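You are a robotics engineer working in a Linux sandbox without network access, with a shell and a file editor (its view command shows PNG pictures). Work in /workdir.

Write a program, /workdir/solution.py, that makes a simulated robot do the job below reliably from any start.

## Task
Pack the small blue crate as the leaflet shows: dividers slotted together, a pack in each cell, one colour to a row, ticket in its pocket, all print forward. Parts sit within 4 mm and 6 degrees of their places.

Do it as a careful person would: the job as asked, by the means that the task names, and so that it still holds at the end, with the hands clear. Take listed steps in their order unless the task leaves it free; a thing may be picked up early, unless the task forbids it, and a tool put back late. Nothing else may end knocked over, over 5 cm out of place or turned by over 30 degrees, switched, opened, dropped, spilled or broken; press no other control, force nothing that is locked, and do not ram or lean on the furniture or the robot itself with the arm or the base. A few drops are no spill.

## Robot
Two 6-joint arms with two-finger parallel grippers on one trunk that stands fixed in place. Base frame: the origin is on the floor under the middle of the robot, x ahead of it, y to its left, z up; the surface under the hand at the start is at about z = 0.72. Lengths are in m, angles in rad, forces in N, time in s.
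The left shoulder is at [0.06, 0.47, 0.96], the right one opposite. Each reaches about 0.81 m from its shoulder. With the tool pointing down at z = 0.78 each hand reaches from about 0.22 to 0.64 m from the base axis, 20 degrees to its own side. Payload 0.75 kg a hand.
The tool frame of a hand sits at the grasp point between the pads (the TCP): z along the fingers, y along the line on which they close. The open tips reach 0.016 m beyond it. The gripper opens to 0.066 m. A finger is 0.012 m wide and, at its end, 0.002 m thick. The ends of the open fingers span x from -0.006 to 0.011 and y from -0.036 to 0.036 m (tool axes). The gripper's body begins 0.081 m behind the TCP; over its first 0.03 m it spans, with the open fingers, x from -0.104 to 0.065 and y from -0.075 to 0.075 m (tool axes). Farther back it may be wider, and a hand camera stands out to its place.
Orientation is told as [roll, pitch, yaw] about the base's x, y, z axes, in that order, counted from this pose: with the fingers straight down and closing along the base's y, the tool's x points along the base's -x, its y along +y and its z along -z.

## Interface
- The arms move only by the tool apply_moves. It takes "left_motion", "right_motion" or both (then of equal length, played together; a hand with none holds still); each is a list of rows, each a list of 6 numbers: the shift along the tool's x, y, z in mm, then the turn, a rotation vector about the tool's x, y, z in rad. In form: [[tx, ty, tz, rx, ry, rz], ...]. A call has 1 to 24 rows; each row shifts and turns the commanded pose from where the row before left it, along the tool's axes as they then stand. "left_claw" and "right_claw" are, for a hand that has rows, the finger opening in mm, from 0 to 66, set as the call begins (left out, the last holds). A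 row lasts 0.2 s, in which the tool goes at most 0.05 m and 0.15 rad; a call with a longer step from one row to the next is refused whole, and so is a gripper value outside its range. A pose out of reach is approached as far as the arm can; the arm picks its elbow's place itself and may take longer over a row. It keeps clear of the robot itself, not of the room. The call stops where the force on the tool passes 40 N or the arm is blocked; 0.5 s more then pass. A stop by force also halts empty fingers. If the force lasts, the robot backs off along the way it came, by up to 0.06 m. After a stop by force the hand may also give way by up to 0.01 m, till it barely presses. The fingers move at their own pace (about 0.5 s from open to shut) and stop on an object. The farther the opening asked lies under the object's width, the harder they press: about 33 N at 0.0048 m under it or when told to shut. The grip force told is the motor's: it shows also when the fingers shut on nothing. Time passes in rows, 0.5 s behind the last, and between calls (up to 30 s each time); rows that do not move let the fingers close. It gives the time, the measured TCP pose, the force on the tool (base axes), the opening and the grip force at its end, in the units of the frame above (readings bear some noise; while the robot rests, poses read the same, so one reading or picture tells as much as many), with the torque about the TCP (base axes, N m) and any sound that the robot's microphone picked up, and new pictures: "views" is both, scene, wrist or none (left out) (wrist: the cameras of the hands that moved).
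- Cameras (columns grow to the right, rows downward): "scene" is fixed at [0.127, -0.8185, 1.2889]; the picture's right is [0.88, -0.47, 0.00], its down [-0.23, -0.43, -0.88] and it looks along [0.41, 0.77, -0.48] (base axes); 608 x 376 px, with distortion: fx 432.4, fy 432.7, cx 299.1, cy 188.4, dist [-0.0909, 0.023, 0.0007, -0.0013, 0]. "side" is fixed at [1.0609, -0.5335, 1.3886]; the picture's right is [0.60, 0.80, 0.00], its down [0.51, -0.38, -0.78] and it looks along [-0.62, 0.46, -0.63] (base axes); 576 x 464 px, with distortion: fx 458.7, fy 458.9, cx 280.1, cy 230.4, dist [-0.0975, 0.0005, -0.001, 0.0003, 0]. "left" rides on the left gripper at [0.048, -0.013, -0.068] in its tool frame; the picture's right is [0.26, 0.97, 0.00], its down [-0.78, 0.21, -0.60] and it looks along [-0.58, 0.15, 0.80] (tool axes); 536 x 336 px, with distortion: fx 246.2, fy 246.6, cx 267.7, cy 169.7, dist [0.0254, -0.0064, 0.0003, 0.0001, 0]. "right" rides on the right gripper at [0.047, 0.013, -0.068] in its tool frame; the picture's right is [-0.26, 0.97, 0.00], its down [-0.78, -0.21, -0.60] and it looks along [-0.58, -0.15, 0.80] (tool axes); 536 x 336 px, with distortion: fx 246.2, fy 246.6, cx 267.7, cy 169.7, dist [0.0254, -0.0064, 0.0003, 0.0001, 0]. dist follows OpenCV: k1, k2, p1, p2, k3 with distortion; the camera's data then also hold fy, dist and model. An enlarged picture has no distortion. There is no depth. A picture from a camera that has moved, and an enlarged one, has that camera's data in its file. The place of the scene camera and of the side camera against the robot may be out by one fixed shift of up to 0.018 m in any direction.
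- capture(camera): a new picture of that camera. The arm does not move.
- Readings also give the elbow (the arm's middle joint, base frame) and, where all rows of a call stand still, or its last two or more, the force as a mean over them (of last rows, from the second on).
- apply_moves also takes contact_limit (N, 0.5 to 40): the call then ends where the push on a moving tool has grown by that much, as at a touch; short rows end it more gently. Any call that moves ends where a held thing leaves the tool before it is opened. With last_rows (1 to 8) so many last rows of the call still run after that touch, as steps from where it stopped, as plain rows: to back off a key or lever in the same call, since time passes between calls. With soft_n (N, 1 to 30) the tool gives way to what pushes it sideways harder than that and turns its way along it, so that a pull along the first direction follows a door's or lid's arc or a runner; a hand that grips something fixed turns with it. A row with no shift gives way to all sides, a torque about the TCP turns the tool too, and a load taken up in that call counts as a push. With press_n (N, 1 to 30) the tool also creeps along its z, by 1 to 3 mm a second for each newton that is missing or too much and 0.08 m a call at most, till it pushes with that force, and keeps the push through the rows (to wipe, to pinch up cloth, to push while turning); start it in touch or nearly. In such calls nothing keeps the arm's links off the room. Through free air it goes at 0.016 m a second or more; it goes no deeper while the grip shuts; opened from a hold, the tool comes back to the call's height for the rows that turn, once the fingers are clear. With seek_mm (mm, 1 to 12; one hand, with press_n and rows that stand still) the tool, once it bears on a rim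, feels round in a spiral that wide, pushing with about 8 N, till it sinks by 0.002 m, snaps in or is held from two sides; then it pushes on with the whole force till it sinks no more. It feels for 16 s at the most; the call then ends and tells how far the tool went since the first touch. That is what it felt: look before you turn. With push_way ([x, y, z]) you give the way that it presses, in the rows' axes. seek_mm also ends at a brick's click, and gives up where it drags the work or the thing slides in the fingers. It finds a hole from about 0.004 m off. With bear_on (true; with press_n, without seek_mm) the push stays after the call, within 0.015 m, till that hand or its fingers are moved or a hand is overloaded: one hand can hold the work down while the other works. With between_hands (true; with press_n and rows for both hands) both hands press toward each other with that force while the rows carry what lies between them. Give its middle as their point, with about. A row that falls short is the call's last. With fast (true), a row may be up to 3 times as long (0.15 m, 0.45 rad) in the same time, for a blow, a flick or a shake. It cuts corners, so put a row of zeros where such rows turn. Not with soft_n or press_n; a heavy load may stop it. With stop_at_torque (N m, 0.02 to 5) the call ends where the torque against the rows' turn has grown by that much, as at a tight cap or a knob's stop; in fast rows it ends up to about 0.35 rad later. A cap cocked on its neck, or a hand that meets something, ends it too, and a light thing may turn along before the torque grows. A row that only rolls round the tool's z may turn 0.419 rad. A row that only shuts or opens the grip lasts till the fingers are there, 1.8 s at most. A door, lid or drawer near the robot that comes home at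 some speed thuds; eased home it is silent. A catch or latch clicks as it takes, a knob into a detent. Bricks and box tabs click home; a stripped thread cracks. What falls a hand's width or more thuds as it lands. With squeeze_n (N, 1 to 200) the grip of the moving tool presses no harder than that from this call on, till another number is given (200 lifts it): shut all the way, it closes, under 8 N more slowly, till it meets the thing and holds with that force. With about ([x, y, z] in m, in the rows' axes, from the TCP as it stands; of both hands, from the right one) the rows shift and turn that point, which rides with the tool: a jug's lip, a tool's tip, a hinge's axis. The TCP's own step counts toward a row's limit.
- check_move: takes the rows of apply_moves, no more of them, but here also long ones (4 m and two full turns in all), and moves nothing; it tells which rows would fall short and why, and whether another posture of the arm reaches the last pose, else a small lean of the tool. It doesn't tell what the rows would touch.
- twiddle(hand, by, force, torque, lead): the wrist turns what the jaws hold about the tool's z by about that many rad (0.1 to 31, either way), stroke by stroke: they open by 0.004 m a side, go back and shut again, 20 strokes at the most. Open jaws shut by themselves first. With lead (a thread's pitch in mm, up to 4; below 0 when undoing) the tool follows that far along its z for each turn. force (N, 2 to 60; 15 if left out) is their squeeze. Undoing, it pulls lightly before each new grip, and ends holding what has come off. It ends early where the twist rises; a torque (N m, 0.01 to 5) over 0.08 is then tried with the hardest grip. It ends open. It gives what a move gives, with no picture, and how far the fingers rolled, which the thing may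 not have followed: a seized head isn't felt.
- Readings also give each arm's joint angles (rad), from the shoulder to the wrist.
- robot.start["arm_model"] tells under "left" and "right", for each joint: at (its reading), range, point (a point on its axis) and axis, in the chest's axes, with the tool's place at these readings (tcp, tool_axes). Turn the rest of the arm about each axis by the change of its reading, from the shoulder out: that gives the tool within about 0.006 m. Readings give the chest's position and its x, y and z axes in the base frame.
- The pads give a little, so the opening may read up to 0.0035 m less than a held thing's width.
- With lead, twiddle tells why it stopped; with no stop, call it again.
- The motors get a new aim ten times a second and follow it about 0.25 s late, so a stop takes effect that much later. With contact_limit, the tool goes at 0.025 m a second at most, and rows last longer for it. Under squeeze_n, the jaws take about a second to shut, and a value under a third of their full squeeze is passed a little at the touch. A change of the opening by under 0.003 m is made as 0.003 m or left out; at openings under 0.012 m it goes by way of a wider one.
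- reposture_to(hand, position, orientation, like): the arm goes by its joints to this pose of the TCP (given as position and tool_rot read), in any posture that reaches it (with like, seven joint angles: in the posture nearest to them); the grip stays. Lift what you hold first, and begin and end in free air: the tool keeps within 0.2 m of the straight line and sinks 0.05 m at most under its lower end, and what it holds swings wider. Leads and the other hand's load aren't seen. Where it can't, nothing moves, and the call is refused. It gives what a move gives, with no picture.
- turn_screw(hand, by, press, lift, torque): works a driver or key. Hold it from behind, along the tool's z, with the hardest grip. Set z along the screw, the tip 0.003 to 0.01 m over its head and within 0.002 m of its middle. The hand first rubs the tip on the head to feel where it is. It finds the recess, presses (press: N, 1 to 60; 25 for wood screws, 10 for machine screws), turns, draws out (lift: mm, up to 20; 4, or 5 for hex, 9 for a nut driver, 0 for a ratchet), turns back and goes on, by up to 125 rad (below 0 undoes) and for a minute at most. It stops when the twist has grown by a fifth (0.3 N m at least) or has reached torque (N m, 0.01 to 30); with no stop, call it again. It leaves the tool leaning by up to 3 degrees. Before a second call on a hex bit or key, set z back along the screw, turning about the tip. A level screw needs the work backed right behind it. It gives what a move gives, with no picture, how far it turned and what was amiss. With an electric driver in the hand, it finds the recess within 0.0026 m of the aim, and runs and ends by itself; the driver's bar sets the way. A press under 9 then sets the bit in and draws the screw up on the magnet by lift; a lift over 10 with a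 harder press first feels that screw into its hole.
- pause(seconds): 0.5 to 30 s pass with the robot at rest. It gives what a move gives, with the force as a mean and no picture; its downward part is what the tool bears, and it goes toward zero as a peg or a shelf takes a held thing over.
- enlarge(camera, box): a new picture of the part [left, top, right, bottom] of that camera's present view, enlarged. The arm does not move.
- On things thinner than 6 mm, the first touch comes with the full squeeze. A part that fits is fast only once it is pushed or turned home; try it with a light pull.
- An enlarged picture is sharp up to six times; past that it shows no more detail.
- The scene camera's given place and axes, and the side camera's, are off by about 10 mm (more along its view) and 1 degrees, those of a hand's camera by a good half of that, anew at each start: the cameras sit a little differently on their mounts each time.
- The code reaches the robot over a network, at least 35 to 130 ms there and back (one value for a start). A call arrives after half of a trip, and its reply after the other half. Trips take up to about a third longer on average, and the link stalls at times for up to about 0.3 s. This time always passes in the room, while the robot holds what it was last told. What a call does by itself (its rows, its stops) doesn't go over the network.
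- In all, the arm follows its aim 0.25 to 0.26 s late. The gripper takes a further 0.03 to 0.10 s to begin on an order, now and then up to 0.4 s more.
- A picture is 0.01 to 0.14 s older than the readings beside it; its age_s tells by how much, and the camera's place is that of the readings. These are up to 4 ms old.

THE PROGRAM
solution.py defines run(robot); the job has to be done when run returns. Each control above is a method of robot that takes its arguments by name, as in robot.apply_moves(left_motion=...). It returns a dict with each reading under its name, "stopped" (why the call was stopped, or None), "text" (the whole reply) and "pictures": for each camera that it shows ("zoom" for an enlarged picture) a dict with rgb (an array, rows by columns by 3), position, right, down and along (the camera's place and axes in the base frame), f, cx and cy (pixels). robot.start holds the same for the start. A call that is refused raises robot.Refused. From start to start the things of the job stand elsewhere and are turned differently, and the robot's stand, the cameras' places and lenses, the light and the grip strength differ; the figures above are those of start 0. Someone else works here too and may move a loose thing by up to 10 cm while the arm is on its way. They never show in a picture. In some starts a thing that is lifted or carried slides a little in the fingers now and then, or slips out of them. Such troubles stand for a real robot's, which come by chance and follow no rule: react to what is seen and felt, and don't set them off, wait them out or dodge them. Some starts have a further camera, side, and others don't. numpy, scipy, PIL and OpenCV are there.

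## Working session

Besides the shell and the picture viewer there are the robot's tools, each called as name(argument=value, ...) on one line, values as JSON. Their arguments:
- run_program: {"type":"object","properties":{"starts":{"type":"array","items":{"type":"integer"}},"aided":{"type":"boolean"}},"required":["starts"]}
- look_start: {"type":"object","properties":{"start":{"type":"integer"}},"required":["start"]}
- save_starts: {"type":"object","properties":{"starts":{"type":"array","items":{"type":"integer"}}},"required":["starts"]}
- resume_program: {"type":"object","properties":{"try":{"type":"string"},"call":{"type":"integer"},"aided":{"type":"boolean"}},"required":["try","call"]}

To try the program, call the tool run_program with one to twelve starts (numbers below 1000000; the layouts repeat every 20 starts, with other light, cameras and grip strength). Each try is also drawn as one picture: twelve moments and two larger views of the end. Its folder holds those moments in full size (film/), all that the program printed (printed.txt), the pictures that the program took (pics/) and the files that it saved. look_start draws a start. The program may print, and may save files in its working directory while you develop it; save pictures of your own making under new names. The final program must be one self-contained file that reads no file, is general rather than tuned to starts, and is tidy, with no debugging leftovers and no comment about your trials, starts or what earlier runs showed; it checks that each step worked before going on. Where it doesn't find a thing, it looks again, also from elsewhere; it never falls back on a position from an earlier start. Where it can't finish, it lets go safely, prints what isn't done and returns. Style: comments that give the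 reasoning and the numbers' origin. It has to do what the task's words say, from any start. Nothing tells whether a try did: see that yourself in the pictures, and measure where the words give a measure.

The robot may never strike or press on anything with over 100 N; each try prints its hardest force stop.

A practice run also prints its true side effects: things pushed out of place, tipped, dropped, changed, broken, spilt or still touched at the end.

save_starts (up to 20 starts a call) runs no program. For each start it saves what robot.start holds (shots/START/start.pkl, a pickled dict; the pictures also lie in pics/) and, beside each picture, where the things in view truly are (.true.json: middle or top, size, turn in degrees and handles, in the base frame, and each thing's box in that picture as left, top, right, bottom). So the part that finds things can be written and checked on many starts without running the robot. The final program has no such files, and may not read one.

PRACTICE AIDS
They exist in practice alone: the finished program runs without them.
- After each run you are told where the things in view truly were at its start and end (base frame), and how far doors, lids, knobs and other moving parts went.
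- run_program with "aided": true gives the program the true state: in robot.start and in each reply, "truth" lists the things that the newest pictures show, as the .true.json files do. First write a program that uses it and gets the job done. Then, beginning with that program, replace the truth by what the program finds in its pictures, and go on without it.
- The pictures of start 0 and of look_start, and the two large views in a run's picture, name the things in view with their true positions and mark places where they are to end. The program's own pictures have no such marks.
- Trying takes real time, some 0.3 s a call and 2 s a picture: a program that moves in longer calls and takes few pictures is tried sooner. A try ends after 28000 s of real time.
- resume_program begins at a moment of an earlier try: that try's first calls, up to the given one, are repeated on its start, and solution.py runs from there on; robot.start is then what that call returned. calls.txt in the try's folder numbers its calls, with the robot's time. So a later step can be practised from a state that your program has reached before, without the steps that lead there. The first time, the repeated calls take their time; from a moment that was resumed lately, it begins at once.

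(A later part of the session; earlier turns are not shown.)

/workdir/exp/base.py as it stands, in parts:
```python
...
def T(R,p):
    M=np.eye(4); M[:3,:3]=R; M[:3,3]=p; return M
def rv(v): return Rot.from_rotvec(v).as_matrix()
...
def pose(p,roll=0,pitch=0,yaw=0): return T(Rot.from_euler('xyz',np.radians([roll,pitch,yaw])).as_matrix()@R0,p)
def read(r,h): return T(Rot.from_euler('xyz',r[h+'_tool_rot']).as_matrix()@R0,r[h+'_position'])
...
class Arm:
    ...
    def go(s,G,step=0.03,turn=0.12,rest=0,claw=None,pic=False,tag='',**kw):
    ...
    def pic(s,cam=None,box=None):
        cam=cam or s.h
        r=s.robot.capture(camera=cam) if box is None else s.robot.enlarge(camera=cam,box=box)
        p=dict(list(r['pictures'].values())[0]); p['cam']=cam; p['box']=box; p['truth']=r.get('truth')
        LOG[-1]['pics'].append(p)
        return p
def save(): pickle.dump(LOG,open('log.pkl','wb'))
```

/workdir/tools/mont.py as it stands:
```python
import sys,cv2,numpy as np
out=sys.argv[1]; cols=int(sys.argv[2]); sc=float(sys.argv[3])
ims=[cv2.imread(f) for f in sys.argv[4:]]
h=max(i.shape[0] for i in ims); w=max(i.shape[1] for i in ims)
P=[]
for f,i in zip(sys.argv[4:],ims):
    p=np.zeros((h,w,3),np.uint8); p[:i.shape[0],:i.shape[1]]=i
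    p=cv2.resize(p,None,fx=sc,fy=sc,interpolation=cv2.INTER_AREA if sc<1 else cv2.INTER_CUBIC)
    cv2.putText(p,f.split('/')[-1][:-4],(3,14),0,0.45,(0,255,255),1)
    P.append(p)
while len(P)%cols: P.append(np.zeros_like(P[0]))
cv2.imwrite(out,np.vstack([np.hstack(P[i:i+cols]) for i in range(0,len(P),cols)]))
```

```bash
cd /workdir; d=$(ls -d runs/* | tail -1); cat $d/printed.txt; ls $d $d/pics; python3 tools/mont.py v/a.png 3 1 $(ls $d/pics/*.png | grep -v 000_)
```

```text
still right t 0.8 cmd [ 0.2816 -0.0694  1.0809] err mm [-0.1  0.1  0. ] deg [ 0.06  0.   -0.  ] F [0.8, 1.5, 1.2] w 0.066 0.0 None
time_s: 0.8
left_position: [0.3942, 0.2868, 1.0187]
left_tool_rot: [0.007, 0.008, -0.001]
left_contact_force: [-1.7, 1.6, -1.6]
left_mean force: [-1.81, 0.84, -1.07]
left_moment: [-0.11, -0.14, -0.04]
left_grip_width: 0.066
left_grip_force: 0.1
left_joint angles: [0.503, 0.087, 0.0, 1.602, -0.002, 1.464, 0.501]
left_elbow: [0.1349, 0.4289, 1.254]
right_position: [0.2815, -0.0693, 1.0809]
right_tool_rot: [-0.009, 0.007, 0.002]
right_contact_force: [0.8, 1.5, 1.2]
right_mean force: [0.53, 1.34, 1.17]
right_moment: [-0.12, 0.06, 0.0]
right_grip_width: 0.066
right_grip_force: 0.0
right_joint angles: [1.065, 0.384, 0.0, 0.97, 0.002, 1.799, 1.063]
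right_elbow: [0.1409, -0.324, 1.2162]
right joints allow a turn about the tool's z of: [1.92, -4.014]
chest position: [0.0, -0.0, 0.9599]
chest axes: [[1.0, 0.0, 0.0], [0.0, 1.0, 0.0], [0.0, 0.0, 1.0]]
 right t 2.2 cmd [ 0.3  -0.05  0.98] err mm [-0.7  2.1 10.5] deg [ 0.97 -0.4   0.12] F [0.4, 1.1, 3.4] w 0.066 0.1 None
still right t 3.1 cmd [ 0.3  -0.05  0.98] err mm [-0.1  2.4  9. ] deg [ 0.97 -0.4   0.12] F [0.0, 2.0, 2.2] w 0.066 0.1 None
still right t 4.9 cmd [ 0.3  -0.05  0.98] err mm [0.2 2.2 8.3] deg [ 0.92 -0.4   0.  ] F [0.3, 0.5, 2.4] w 0.066 0.1 None
x right t 5.7 cmd [ 0.301 -0.05   0.98 ] err mm [-0.8  2.1  8. ] deg [ 0.92 -0.4   0.  ] F [-0.3, 0.8, 3.1] w 0.066 0.1 None
x right t 6.5 cmd [ 0.302 -0.05   0.98 ] err mm [-1.2  1.9  7.8] deg [ 0.92 -0.29  0.12] F [1.3, 2.9, 2.5] w 0.066 0.1 None
x right t 7.3 cmd [ 0.303 -0.05   0.98 ] err mm [-1.5  1.4  7.6] deg [ 0.92 -0.29  0.12] F [-0.7, -1.1, 0.5] w 0.066 0.1 None
x right t 8.1 cmd [ 0.304 -0.05   0.98 ] err mm [-0.9  0.5  5.6] deg [ 0.69 -0.23  0.  ] F [-3.0, -4.9, -1.3] w 0.066 0.1 None
x right t 8.9 cmd [ 0.305 -0.05   0.98 ] err mm [-1.2  0.1  5.6] deg [ 0.69 -0.23  0.  ] F [-3.5, -5.1, -0.8] w 0.066 0.1 None
x right t 9.7 cmd [ 0.306 -0.05   0.98 ] err mm [-1.4  0.   5.5] deg [ 0.69 -0.23  0.  ] F [-3.3, -5.7, -0.5] w 0.066 0.1 None
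x right t 10.5 cmd [ 0.305 -0.05   0.98 ] err mm [-0.3  0.   5.5] deg [ 0.69 -0.23  0.  ] F [-2.3, -4.8, -0.8] w 0.066 0.1 None
x right t 11.3 cmd [ 0.304 -0.05   0.98 ] err mm [0.7 0.1 5.4] deg [ 0.69 -0.23  0.  ] F [-2.7, -4.2, -1.6] w 0.066 0.1 None
x right t 12.1 cmd [ 0.303 -0.05   0.98 ] err mm [1.7 0.1 5.3] deg [ 0.69 -0.23  0.  ] F [-0.3, -0.4, 0.0] w 0.066 0.1 None
x right t 12.9 cmd [ 0.302 -0.05   0.98 ] err mm [2.1 0.1 4.9] deg [ 0.57 -0.23  0.12] F [2.8, 2.0, 2.4] w 0.066 0.1 None
x right t 13.7 cmd [ 0.301 -0.05   0.98 ] err mm [ 2.2 -0.1  3.5] deg [ 0.52 -0.11  0.12] F [2.4, 3.1, 2.1] w 0.066 0.1 None
x right t 14.5 cmd [ 0.3  -0.05  0.98] err mm [ 1.9 -0.1  2.4] deg [0.4  0.   0.11] F [2.0, 4.7, 1.8] w 0.066 0.0 None
x right t 15.3 cmd [ 0.299 -0.05   0.98 ] err mm [ 2.1 -0.1  1.5] deg [0.29 0.   0.11] F [2.9, 4.4, 2.4] w 0.066 0.1 None
x right t 16.1 cmd [ 0.298 -0.05   0.98 ] err mm [2.5 0.1 1.2] deg [0.29 0.   0.11] F [1.1, 1.9, 2.3] w 0.066 0.1 None
x right t 16.9 cmd [ 0.297 -0.05   0.98 ] err mm [1.8 0.5 0.2] deg [0.11 0.11 0.11] F [2.4, 5.3, 2.1] w 0.066 0.0 None
x right t 17.7 cmd [ 0.296 -0.05   0.98 ] err mm [ 1.8  0.7 -0.8] deg [0.11 0.17 0.11] F [3.3, 4.7, 2.5] w 0.066 0.0 None
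x right t 18.5 cmd [ 0.295 -0.05   0.98 ] err mm [ 1.8  0.6 -1.7] deg [-0.    0.17  0.11] F [3.8, 6.0, 3.1] w 0.066 0.0 None
x right t 19.3 cmd [ 0.294 -0.05   0.98 ] err mm [ 1.9  0.4 -3.3] deg [-0.11  0.29  0.11] F [4.2, 4.6, 2.1] w 0.066 0.1 None
z right t 20.1 cmd [ 0.294 -0.05   0.981] err mm [ 1.7  0.3 -4.5] deg [-0.11  0.29  0.11] F [2.6, 4.2, 1.0] w 0.066 0.0 None
z right t 20.9 cmd [ 0.294 -0.05   0.982] err mm [ 1.6  0.2 -5.5] deg [-0.17  0.29  0.12] F [2.0, 3.5, 0.0] w 0.066 0.1 None
z right t 21.7 cmd [ 0.294 -0.05   0.983] err mm [ 1.5  0.1 -6.4] deg [-0.17  0.29  0.12] F [0.7, 1.8, -0.6] w 0.066 0.0 None
z right t 22.5 cmd [ 0.294 -0.05   0.984] err mm [ 1.1 -0.3 -7.1] deg [-0.4   0.4   0.12] F [-1.9, -4.2, -3.2] w 0.066 0.0 None
z right t 23.3 cmd [ 0.294 -0.05   0.985] err mm [ 0.8 -0.4 -6.6] deg [-0.4   0.52  0.12] F [-2.7, -4.6, -4.4] w 0.066 0.0 None
z right t 24.1 cmd [ 0.294 -0.05   0.986] err mm [ 0.8 -0.4 -7.3] deg [-0.4   0.4   0.12] F [-0.1, -0.2, -2.0] w 0.066 0.1 None
z right t 24.9 cmd [ 0.294 -0.05   0.985] err mm [ 0.8 -0.4 -6.1] deg [-0.4   0.4   0.12] F [0.5, 1.1, -1.8] w 0.066 0.1 None
z right t 25.7 cmd [ 0.294 -0.05   0.984] err mm [ 0.8 -0.2 -5.4] deg [-0.4   0.4   0.12] F [1.1, 2.9, -0.5] w 0.066 0.2 None
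z right t 26.5 cmd [ 0.294 -0.05   0.983] err mm [ 0.8 -0.2 -4.2] deg [-0.4   0.4   0.12] F [0.2, 0.0, -0.6] w 0.066 0.0 None
z right t 27.3 cmd [ 0.294 -0.05   0.982] err mm [ 0.8 -0.1 -3.1] deg [-0.4   0.4   0.12] F [1.1, 1.7, 0.2] w 0.066 0.0 None
z right t 28.1 cmd [ 0.294 -0.05   0.981] err mm [ 1.2  0.6 -2. ] deg [-0.11  0.29  0.11] F [3.7, 6.0, 1.9] w 0.066 0.1 None
z right t 28.9 cmd [ 0.294 -0.05   0.98 ] err mm [ 1.2  0.5 -1.2] deg [-0.11  0.29  0.11] F [3.0, 4.6, 1.2] w 0.066 0.0 None
z right t 29.7 cmd [ 0.294 -0.05   0.979] err mm [ 1.2  0.3 -1.9] deg [-0.11  0.29  0.11] F [3.4, 6.1, 1.8] w 0.066 0.1 None
z right t 30.5 cmd [ 0.294 -0.05   0.978] err mm [ 1.4  0.8 -1.2] deg [-0.    0.23  0.11] F [3.8, 5.6, 1.8] w 0.066 0.0 None
z right t 31.3 cmd [ 0.294 -0.05   0.977] err mm [ 0.9  0.4 -2.1] deg [-0.11  0.29  0.11] F [3.4, 5.4, 2.0] w 0.066 0.0 None
z right t 32.1 cmd [ 0.294 -0.05   0.976] err mm [ 1.   0.6 -1.3] deg [-0.    0.23  0.11] F [2.8, 5.2, 2.6] w 0.066 0.1 None
z right t 32.9 cmd [ 0.294 -0.05   0.975] err mm [ 0.9  0.6 -0.4] deg [-0.    0.23  0.11] F [2.4, 4.5, 2.0] w 0.066 0.1 None
z right t 33.6 cmd [ 0.294 -0.05   0.974] err mm [1.2 0.9 0. ] deg [0.06 0.06 0.11] F [3.3, 4.8, 2.2] w 0.066 0.0 None
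real 29.923508882522583
 right t 34.9 cmd [ 0.33 -0.05  0.9 ] err mm [-1.5  1.2  9.6] deg [ 0.97 -0.4   0.  ] F [1.4, 2.7, 2.3] w 0.066 0.1 None
 right t 36.5 cmd [ 0.33 -0.05  0.9 ] err mm [-1.1  0.9  7.9] deg [ 0.92 -0.29  0.  ] F [0.3, 1.6, 3.0] w 0.03 0.0 None
 right t 38.2 cmd [ 0.33 -0.05  0.9 ] err mm [-0.6  0.2  7. ] deg [ 0.8 -0.4  0. ] F [0.1, 0.5, 1.8] w 0.0 25.6 None
 right t 39.8 cmd [ 0.4  -0.05  0.84] err mm [-4.3 -1.2  5.6] deg [0.11 0.29 0.11] F [-5.9, -7.7, -0.4] w 0.066 0.1 None
 right t 43.3 cmd [ 0.4  -0.12  0.88] err mm [ -1.5   0.7 -12.6] deg [-0.91  1.21 -0.28] F [6.4, 7.4, -0.5] w 0.066 0.0 None
 right t 44.8 cmd [ 0.4  -0.03  0.84] err mm [ 1.9 -0.8  4.6] deg [ 0.29 -0.11 -0.1 ] F [-6.4, -8.3, -0.4] w 0.066 0.1 None
 right t 48.2 cmd [ 0.3  -0.33  0.92] err mm [ 1.6  3.6 -1.1] deg [0.46 0.46 0.62] F [5.1, 2.6, -1.4] w 0.066 0.0 None
 right t 49.9 cmd [ 0.385 -0.273  0.85 ] err mm [-2.9 -2.2  4.6] deg [0.35 0.45 0.22] F [-4.2, -2.9, 1.5] w 0.066 0.1 None
 right t 51.6 cmd [ 0.4  -0.42  0.85] err mm [-2.   5.  -6.3] deg [ 0.74  1.48 -0.02] F [7.6, 1.3, -1.9] w 0.066 0.1 None
 right t 55.1 cmd [ 0.4  -0.48  0.88] err mm [ -5.1   3.6 -11.2] deg [1.24 1.65 0.02] F [0.2, -0.7, -4.3] w 0.066 0.0 None
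real 56.992875814437866
runs/004_start14:
calls.txt
film
film.png
log.pkl
pics
printed.txt
solution.py

runs/004_start14/pics:
000_left.json
000_left.png
000_right.json
000_right.png
000_scene.json
000_scene.png
000_side.json
000_side.png
003_right.json
003_right.png
049_right.json
049_right.png
051_right.json
051_right.png
053_right.json
053_right.png
054_zoom.json
054_zoom.png
057_right.json
057_right.png
059_right.json
059_right.png
061_right.json
061_right.png
063_zoom.json
063_zoom.png
065_right.json
065_right.png
067_right.json
067_right.png
070_right.json
070_right.png
073_right.json
073_right.png
074_scene.json
074_scene.png
075_side.json
075_side.png
```

View /workdir/v/a.png

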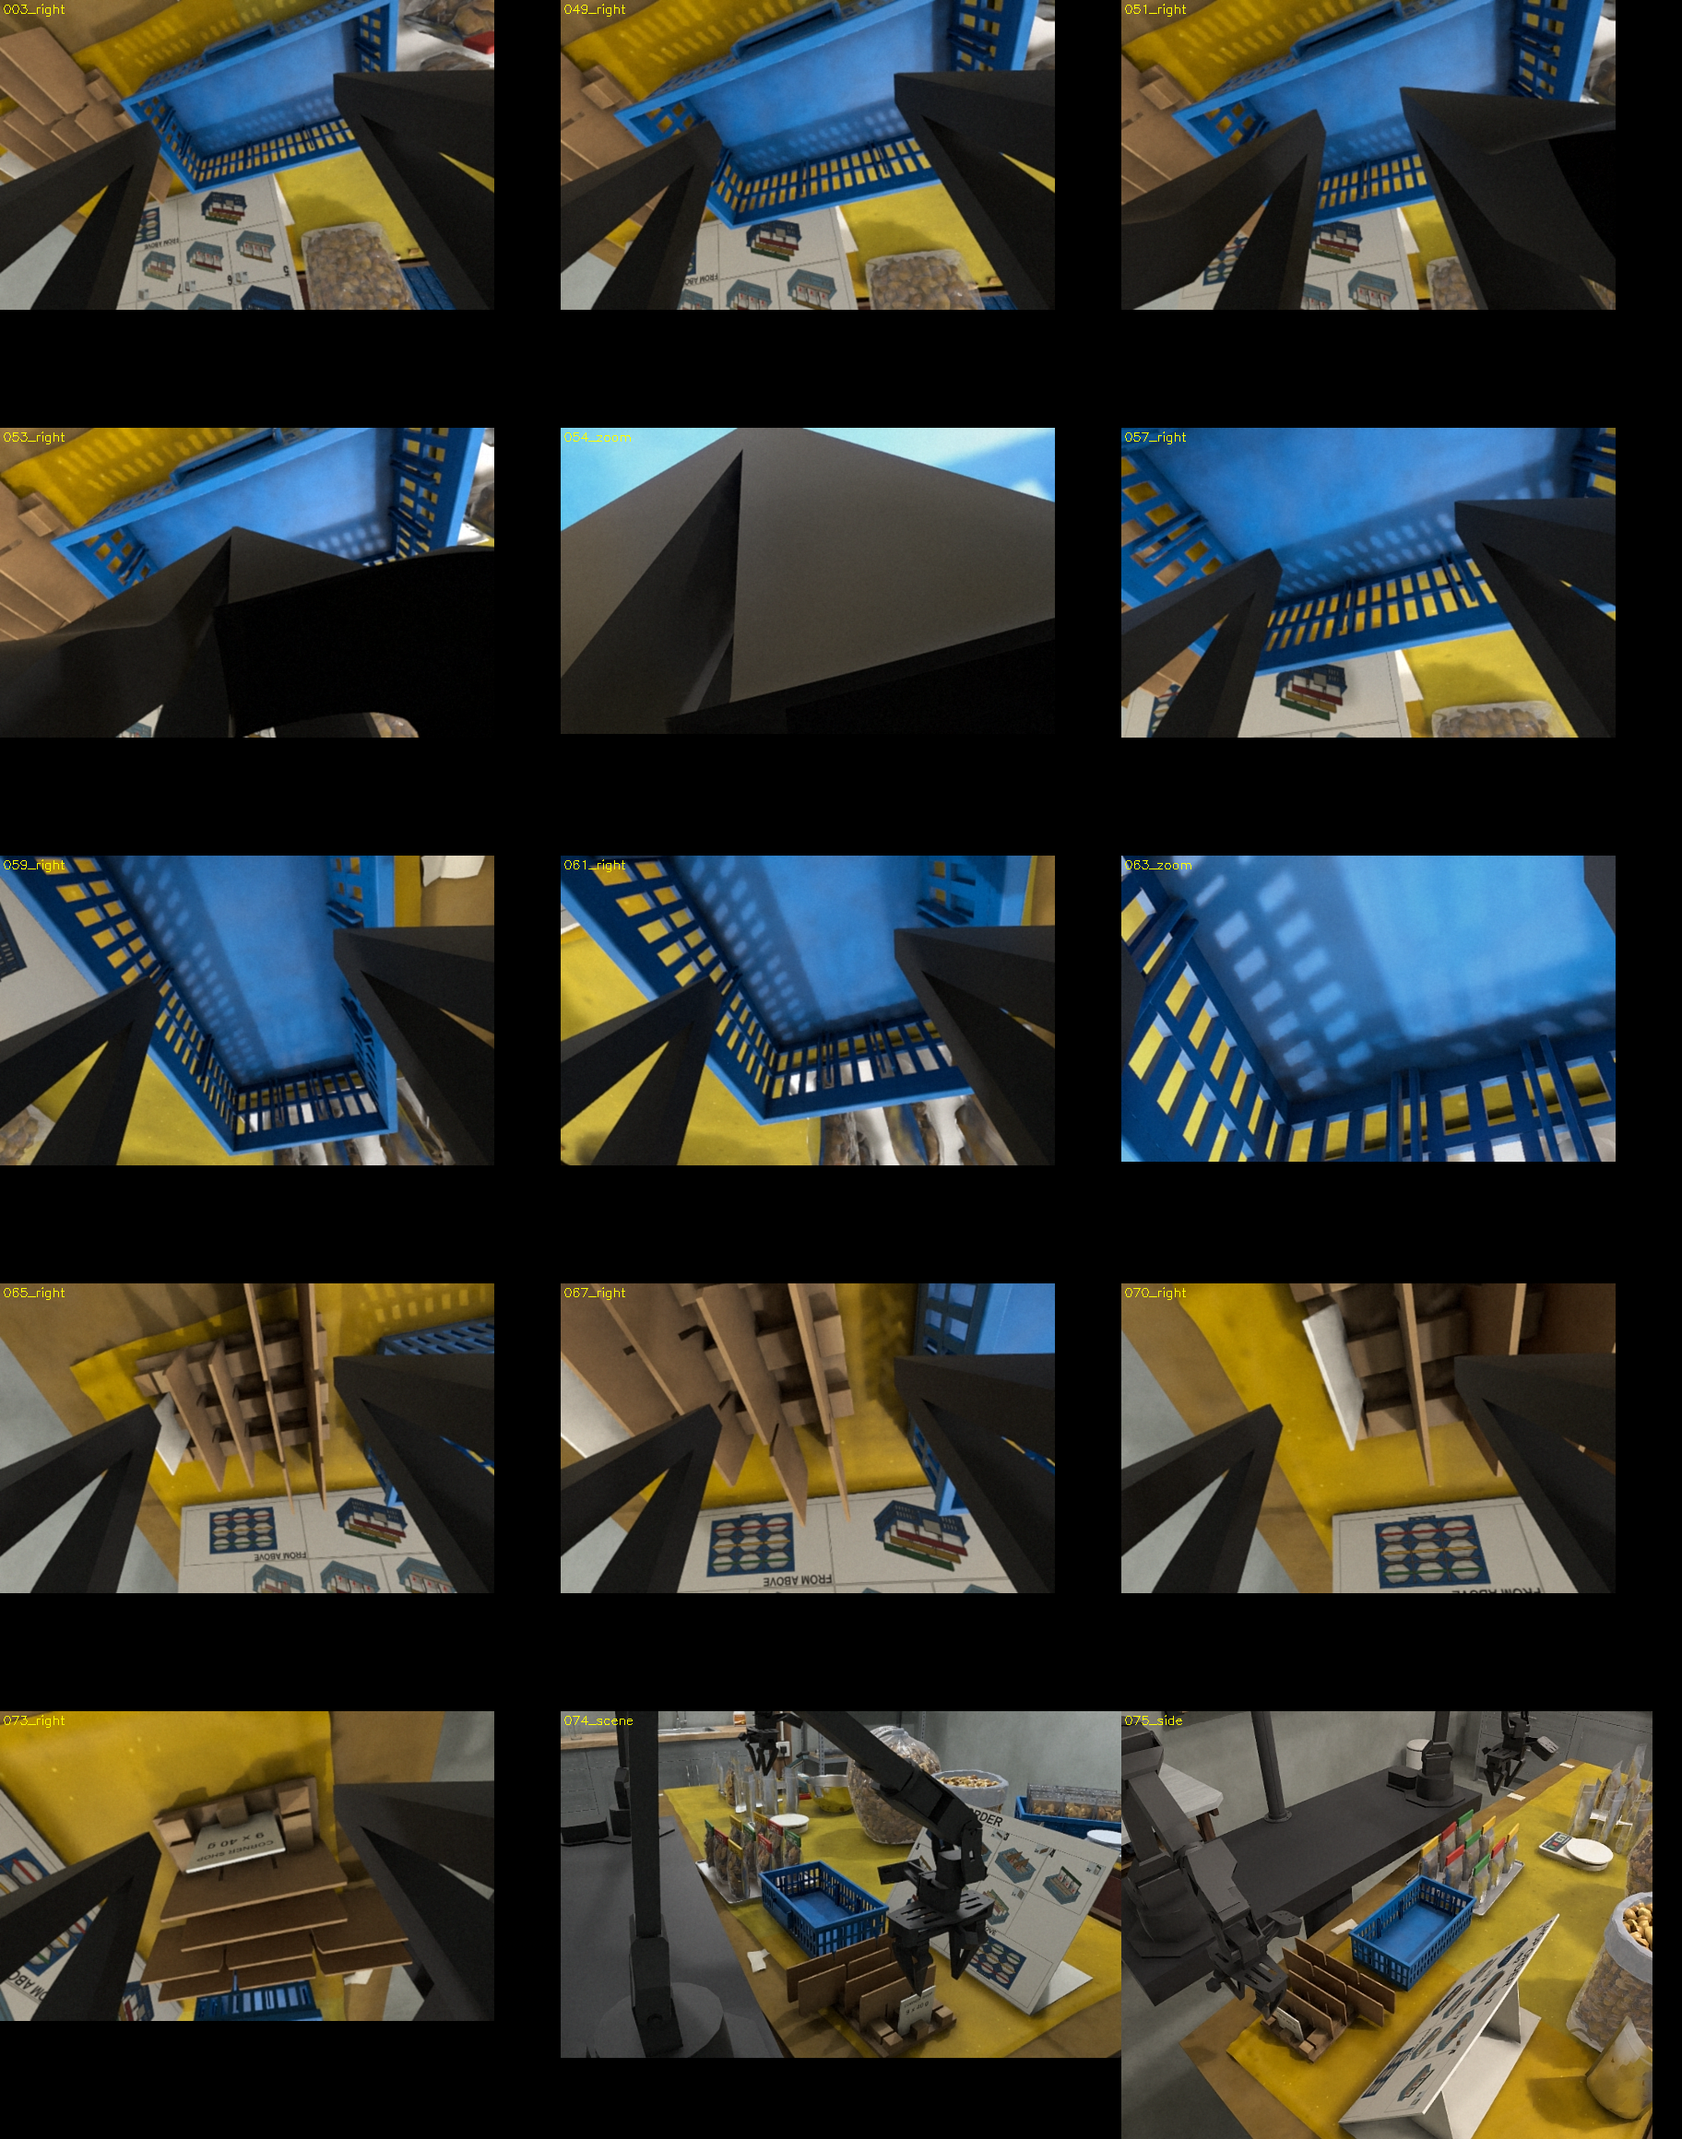

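```bash
cd /workdir && cat >> exp/base.py <<'E'
def camT(p): return T(np.column_stack([p['right'],p['down'],p['along']]),p['position'])
def truth(robot,name):
    t=robot.start['truth']
    t=t['things'] if isinstance(t,dict) and 'things' in t else t
    return [T(rv([0,0,np.radians(x['yaw'])]),[*x['centre'][:2],x['foot_top_z'][0]]) for x in t if x['name']==name]
def zoom_at(A,P,k,cam=None):
    cam=cam or A.h
    p0=A.robot.start['pictures'][cam]
    C=camT(p0)
    if cam in('left','right'): C=read(A.r,cam)@np.linalg.inv(read(A.robot.start,cam))@C
    q=np.linalg.inv(C)@np.r_[P[:3],1]; u=p0['cx']+p0['f']*q[0]/q[2]; v=p0['cy']+p0['f']*q[1]/q[2]
    H,W=p0['rgb'].shape[:2]; w=W/k/2;h=H/k/2
    u=np.clip(u,w,W-w);v=np.clip(v,h,H-h)
    return A.pic(cam,[int(u-w),int(v-h),int(u+w),int(v+h)])
E
cat > exp/e2.py <<'E'
def run(robot):
    print(str(robot.start['truth'])[:600])
    A=Arm(robot,'right'); L=Arm(robot,'left')
    C=truth(robot,'small crate')[0]
    P=lambda x,y,z:C@np.array([x,y,z,1])
    A.go(pose([0.33,-0.05,0.98]),pic=True); zoom_at(A,P(0,0,.05),1.8)
    zoom_at(A,P(0,0,.05),3.5,'scene');zoom_at(A,P(0,0,.05),3.5,'side')
    zoom_at(A,P(0,-0.085,.05),6,'scene')
    A.go(pose([0.25,-0.05,0.88]),pic=True); zoom_at(A,P(0,-0.085,.06),2.5)
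    A.go(pose([0.33,-0.06,0.85]),pic=True); zoom_at(A,P(0,-0.085,.07),2.2);zoom_at(A,P(0.046,0.077,.05),4)
    A.go(pose([0.42,-0.11,0.84]),pic=True); zoom_at(A,P(0.046,0.077,.06),4)
    A.go(pose([0.48,-0.11,0.84]),pic=True); zoom_at(A,P(0.046,0.077,.07),4)
    A.go(pose([0.40,-0.16,0.98],yaw=95),pic=True); zoom_at(A,P(0,0,.05),1.5)
    A.go(pose([0.40,-0.50,0.90],yaw=97),pic=True); zoom_at(A,np.array([0.395,-0.352,0.77]),2)
    A.go(pose([0.40,-0.45,0.86],yaw=97,pitch=-20),pic=True); zoom_at(A,np.array([0.395,-0.352,0.78]),1.6)
    A.go(pose([0.35,-0.15,1.0],yaw=0))
    zoom_at(A,np.array([0.395,-0.352,0.77]),2.7,'scene');zoom_at(A,np.array([0.395,-0.352,0.77]),3.5,'side')
    zoom_at(A,np.array([0.35,-0.15,1.08]),2.7,'scene');zoom_at(A,np.array([0.35,-0.15,1.08]),3.5,'side')
    L.go(pose([0.24,0.27,1.0],yaw=7),pic=True)
    L.go(pose([0.267,0.267,0.92],yaw=-80),pic=True)
    L.go(pose([0.267,0.267,0.885],yaw=-80),pic=True)
    L.go(pose([0.267,0.267,0.85],yaw=-80),pic=True)
    L.go(L.cmd,claw=0,rest=3,pic=True)
    L.go(pose([0.267,0.267,1.02],yaw=-80),pic=True)
    L.go(pose([0.35,0.0,1.0],yaw=-85),pic=True)
    zoom_at(L,np.array([0.35,0,0.93]),4,'scene');zoom_at(L,np.array([0.35,0,0.93]),5,'side')
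    L.go(pose([0.35,0.0,1.0],yaw=-15),pic=True)
    zoom_at(L,np.array([0.35,0,0.93]),4,'scene');zoom_at(L,np.array([0.35,0,0.93]),5,'side')
    save()
E
cat exp/base.py exp/e2.py > solution.py
```

```text
(no output)
```

run_program(starts=[14], aided=true)

```text
start 14: the program ran to its end; ended at 37 s after 53 calls; force stops 0; side effects: red pack is still touched; picture: runs/005_start14/film.png
truly, at the start (base frame, m): small crate middle [0.403, -0.053, 0.764], turned -85.0 degrees; long divider middle [0.385, -0.273, 0.765], turned 7.0 degrees; short divider middle [0.395, -0.352, 0.765], turned 7.0 degrees; long divider middle [0.39, -0.313, 0.765], turned 7.0 degrees; short divider middle [0.4, -0.392, 0.765], turned 7.0 degrees; order ticket middle [0.405, -0.432, 0.766], turned 7.0 degrees; garlic pack middle [0.344, 0.276, 0.794], turned -85.0 degrees; garlic pack middle [0.434, 0.179, 0.794], turned -83.0 degrees; garlic pack middle [0.254, 0.373, 0.794], turned -86.0 degrees; salted pack middle [0.409, 0.391, 0.794], turned -80.0 degrees; salted pack middle [0.279, 0.161, 0.794], turned -82.0 degrees; salted pack middle [0.332, 0.382, 0.794], turned -83.0 degrees; chilli pack middle [0.267, 0.267, 0.794], turned -80.0 degrees; chilli pack middle [0.356, 0.17, 0.794], turned -86.0 degrees; chilli pack middle [0.421, 0.285, 0.794], turned -82.0 degrees; flavour tray middle [0.344, 0.276, 0.727], turned -83.0 degrees
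truly, at the end (base frame, m): small crate middle [0.403, -0.053, 0.764], turned -85.0 degrees; long divider middle [0.385, -0.273, 0.765], turned 7.0 degrees; short divider middle [0.395, -0.352, 0.765], turned 7.0 degrees; long divider middle [0.39, -0.313, 0.765], turned 7.0 degrees; short divider middle [0.4, -0.392, 0.765], turned 7.0 degrees; order ticket middle [0.405, -0.432, 0.766], turned 7.0 degrees; garlic pack middle [0.344, 0.276, 0.794], turned -85.0 degrees; garlic pack middle [0.434, 0.179, 0.794], turned -83.0 degrees; garlic pack middle [0.254, 0.373, 0.794], turned -86.0 degrees; salted pack middle [0.409, 0.391, 0.794], turned -80.0 degrees; salted pack middle [0.279, 0.161, 0.794], turned -82.0 degrees; salted pack middle [0.332, 0.382, 0.794], turned -83.0 degrees; chilli pack middle [0.349, 0.003, 0.928], turned -15.0 degrees; chilli pack middle [0.356, 0.17, 0.794], turned -86.0 degrees; chilli pack middle [0.421, 0.285, 0.794], turned -82.0 degrees; divider stand middle [0.395, -0.352, 0.734], turned -83.0 degrees
: 'long divider', 'centre': [0.385, -0.273, 0.765], 'size': [0.274, 0.003, 0.07], 'yaw': 7.0, 'tilt': 0, 'foot_top_z': [0.73, 0.8]}, {'name': 'short divider', 'centre': [0.395, -0.352, 0.765], 'size': [0.151, 0.003, 0.07], 'yaw': 7.0, 'tilt': 0, 'foot_top_z': [0.73, 0.8]}, {'name': 'long divider', 'centre': [0.39, -0.313, 0.765], 'size': [0.274, 0.003, 0.07], 'yaw': 7.0, 'tilt': 0, 'foot_top_z': [0.73, 0.8]}, {'name': 'short divider', 'centre':
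 right t 1.4 cmd [ 0.33 -0.05  0.98] err mm [-1.5  0.6  8.3] deg [ 0.97 -0.4   0.12] F [0.8, 2.2, 3.6] w 0.066 0.0 None
 right t 3.5 cmd [ 0.25 -0.05  0.88] err mm [ 0.7 -0.1 -9.9] deg [-1.32  0.4  -0.11] F [3.5, 8.5, -0.9] w 0.066 0.1 None
 right t 4.9 cmd [ 0.33 -0.06  0.85] err mm [-3.  -1.1  3.9] deg [-0.   -0.17 -0.11] F [-5.1, -6.1, 0.6] w 0.066 0.1 None
 right t 6.6 cmd [ 0.42 -0.11  0.84] err mm [-1.5  0.9  3.7] deg [ 0.52 -0.29 -0.11] F [-6.8, -6.0, -0.6] w 0.066 0.1 None
 right t 7.8 cmd [ 0.48 -0.11  0.84] err mm [-2.2  0.9  2.9] deg [ 0.52 -0.23 -0.11] F [-9.1, -5.8, 0.1] w 0.066 0.0 None
 right t 11.5 cmd [ 0.4  -0.16  0.98] err mm [  3.   2. -11.] deg [-0.38  1.06 -0.52] F [7.5, 5.7, 0.9] w 0.066 0.0 None
 right t 14.6 cmd [ 0.4 -0.5  0.9] err mm [2.6 3.8 0.2] deg [1.09 0.02 0.23] F [2.7, -0.7, 2.5] w 0.066 0.1 None
 right t 16.0 cmd [ 0.4  -0.45  0.86] err mm [1.6 3.2 4.4] deg [ 0.68 -0.83  0.47] F [1.7, -0.7, 2.7] w 0.066 0.1 None
 right t 19.8 cmd [ 0.35 -0.15  1.  ] err mm [-2.2 -3.5  2.1] deg [ 0.63 -0.4   0.17] F [-4.6, -5.1, -3.1] w 0.066 0.0 None
 left t 22.0 cmd [0.24 0.27 1.  ] err mm [ 1.4 -0.1  0.2] deg [ 0.38  0.22 -0.3 ] F [3.7, -4.3, 2.3] w 0.066 0.1 None
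 left t 25.3 cmd [0.267 0.267 0.92 ] err mm [ 0.8 -0.1  5.4] deg [-0.4  -0.71  0.42] F [0.5, 0.2, 3.3] w 0.066 0.1 None
 left t 26.4 cmd [0.267 0.267 0.885] err mm [ 2.2 -0.4  5.7] deg [-0.42 -0.6   0.07] F [0.4, -1.0, 2.6] w 0.066 0.0 None
 left t 27.5 cmd [0.267 0.267 0.85 ] err mm [ 2.9 -1.6  6.1] deg [-0.42 -0.6   0.07] F [1.3, 0.1, 2.4] w 0.066 0.0 None
 left t 29.4 cmd [0.267 0.267 0.85 ] err mm [ 2.6 -1.   4.2] deg [-0.41 -0.65  0.07] F [-0.6, 0.6, 0.7] w 0.003 32.9 None
 left t 31.3 cmd [0.267 0.267 1.02 ] err mm [ -0.6   1.2 -10.2] deg [1.09 0.72 0.08] F [0.7, -0.8, -3.6] w 0.003 33.0 None
 left t 34.0 cmd [0.35 0.   1.  ] err mm [ 5.2  4.5 12.4] deg [-0.79 -1.4   1.01] F [-4.0, 12.5, 3.9] w 0.003 33.0 None
 left t 37.1 cmd [0.35 0.   1.  ] err mm [-6.7 -2.5 -6.9] deg [ 1.24  0.34 -3.51] F [-10.8, 11.8, -6.3] w 0.003 33.3 None
```

```bash
cd /workdir; d=$(ls -d runs/* | tail -1); head -c 700 $d/printed.txt; ls $d/pics/*.png | grep -v 000_ | wc -l; python3 tools/mont.py v/a.png 3 1 $(ls $d/pics/*zoom.png | head -12);  python3 tools/mont.py v/b.png 4 0.75 $(ls $d/pics/*.png | tail -16)
```

```text
[{'name': 'small crate', 'centre': [0.403, -0.053, 0.764], 'size': [0.292, 0.178, 0.088], 'yaw': -85.0, 'tilt': 0, 'foot_top_z': [0.72, 0.808]}, {'name': 'long divider', 'centre': [0.385, -0.273, 0.765], 'size': [0.274, 0.003, 0.07], 'yaw': 7.0, 'tilt': 0, 'foot_top_z': [0.73, 0.8]}, {'name': 'short divider', 'centre': [0.395, -0.352, 0.765], 'size': [0.151, 0.003, 0.07], 'yaw': 7.0, 'tilt': 0, 'foot_top_z': [0.73, 0.8]}, {'name': 'long divider', 'centre': [0.39, -0.313, 0.765], 'size': [0.274, 0.003, 0.07], 'yaw': 7.0, 'tilt': 0, 'foot_top_z': [0.73, 0.8]}, {'name': 'short divider', 'centre':
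 right t 1.4 cmd [ 0.33 -0.05  0.98] err mm [-1.5  0.6  8.3] deg [ 0.97 -0.4   0.12] F [0.8, 2.2, 336
```

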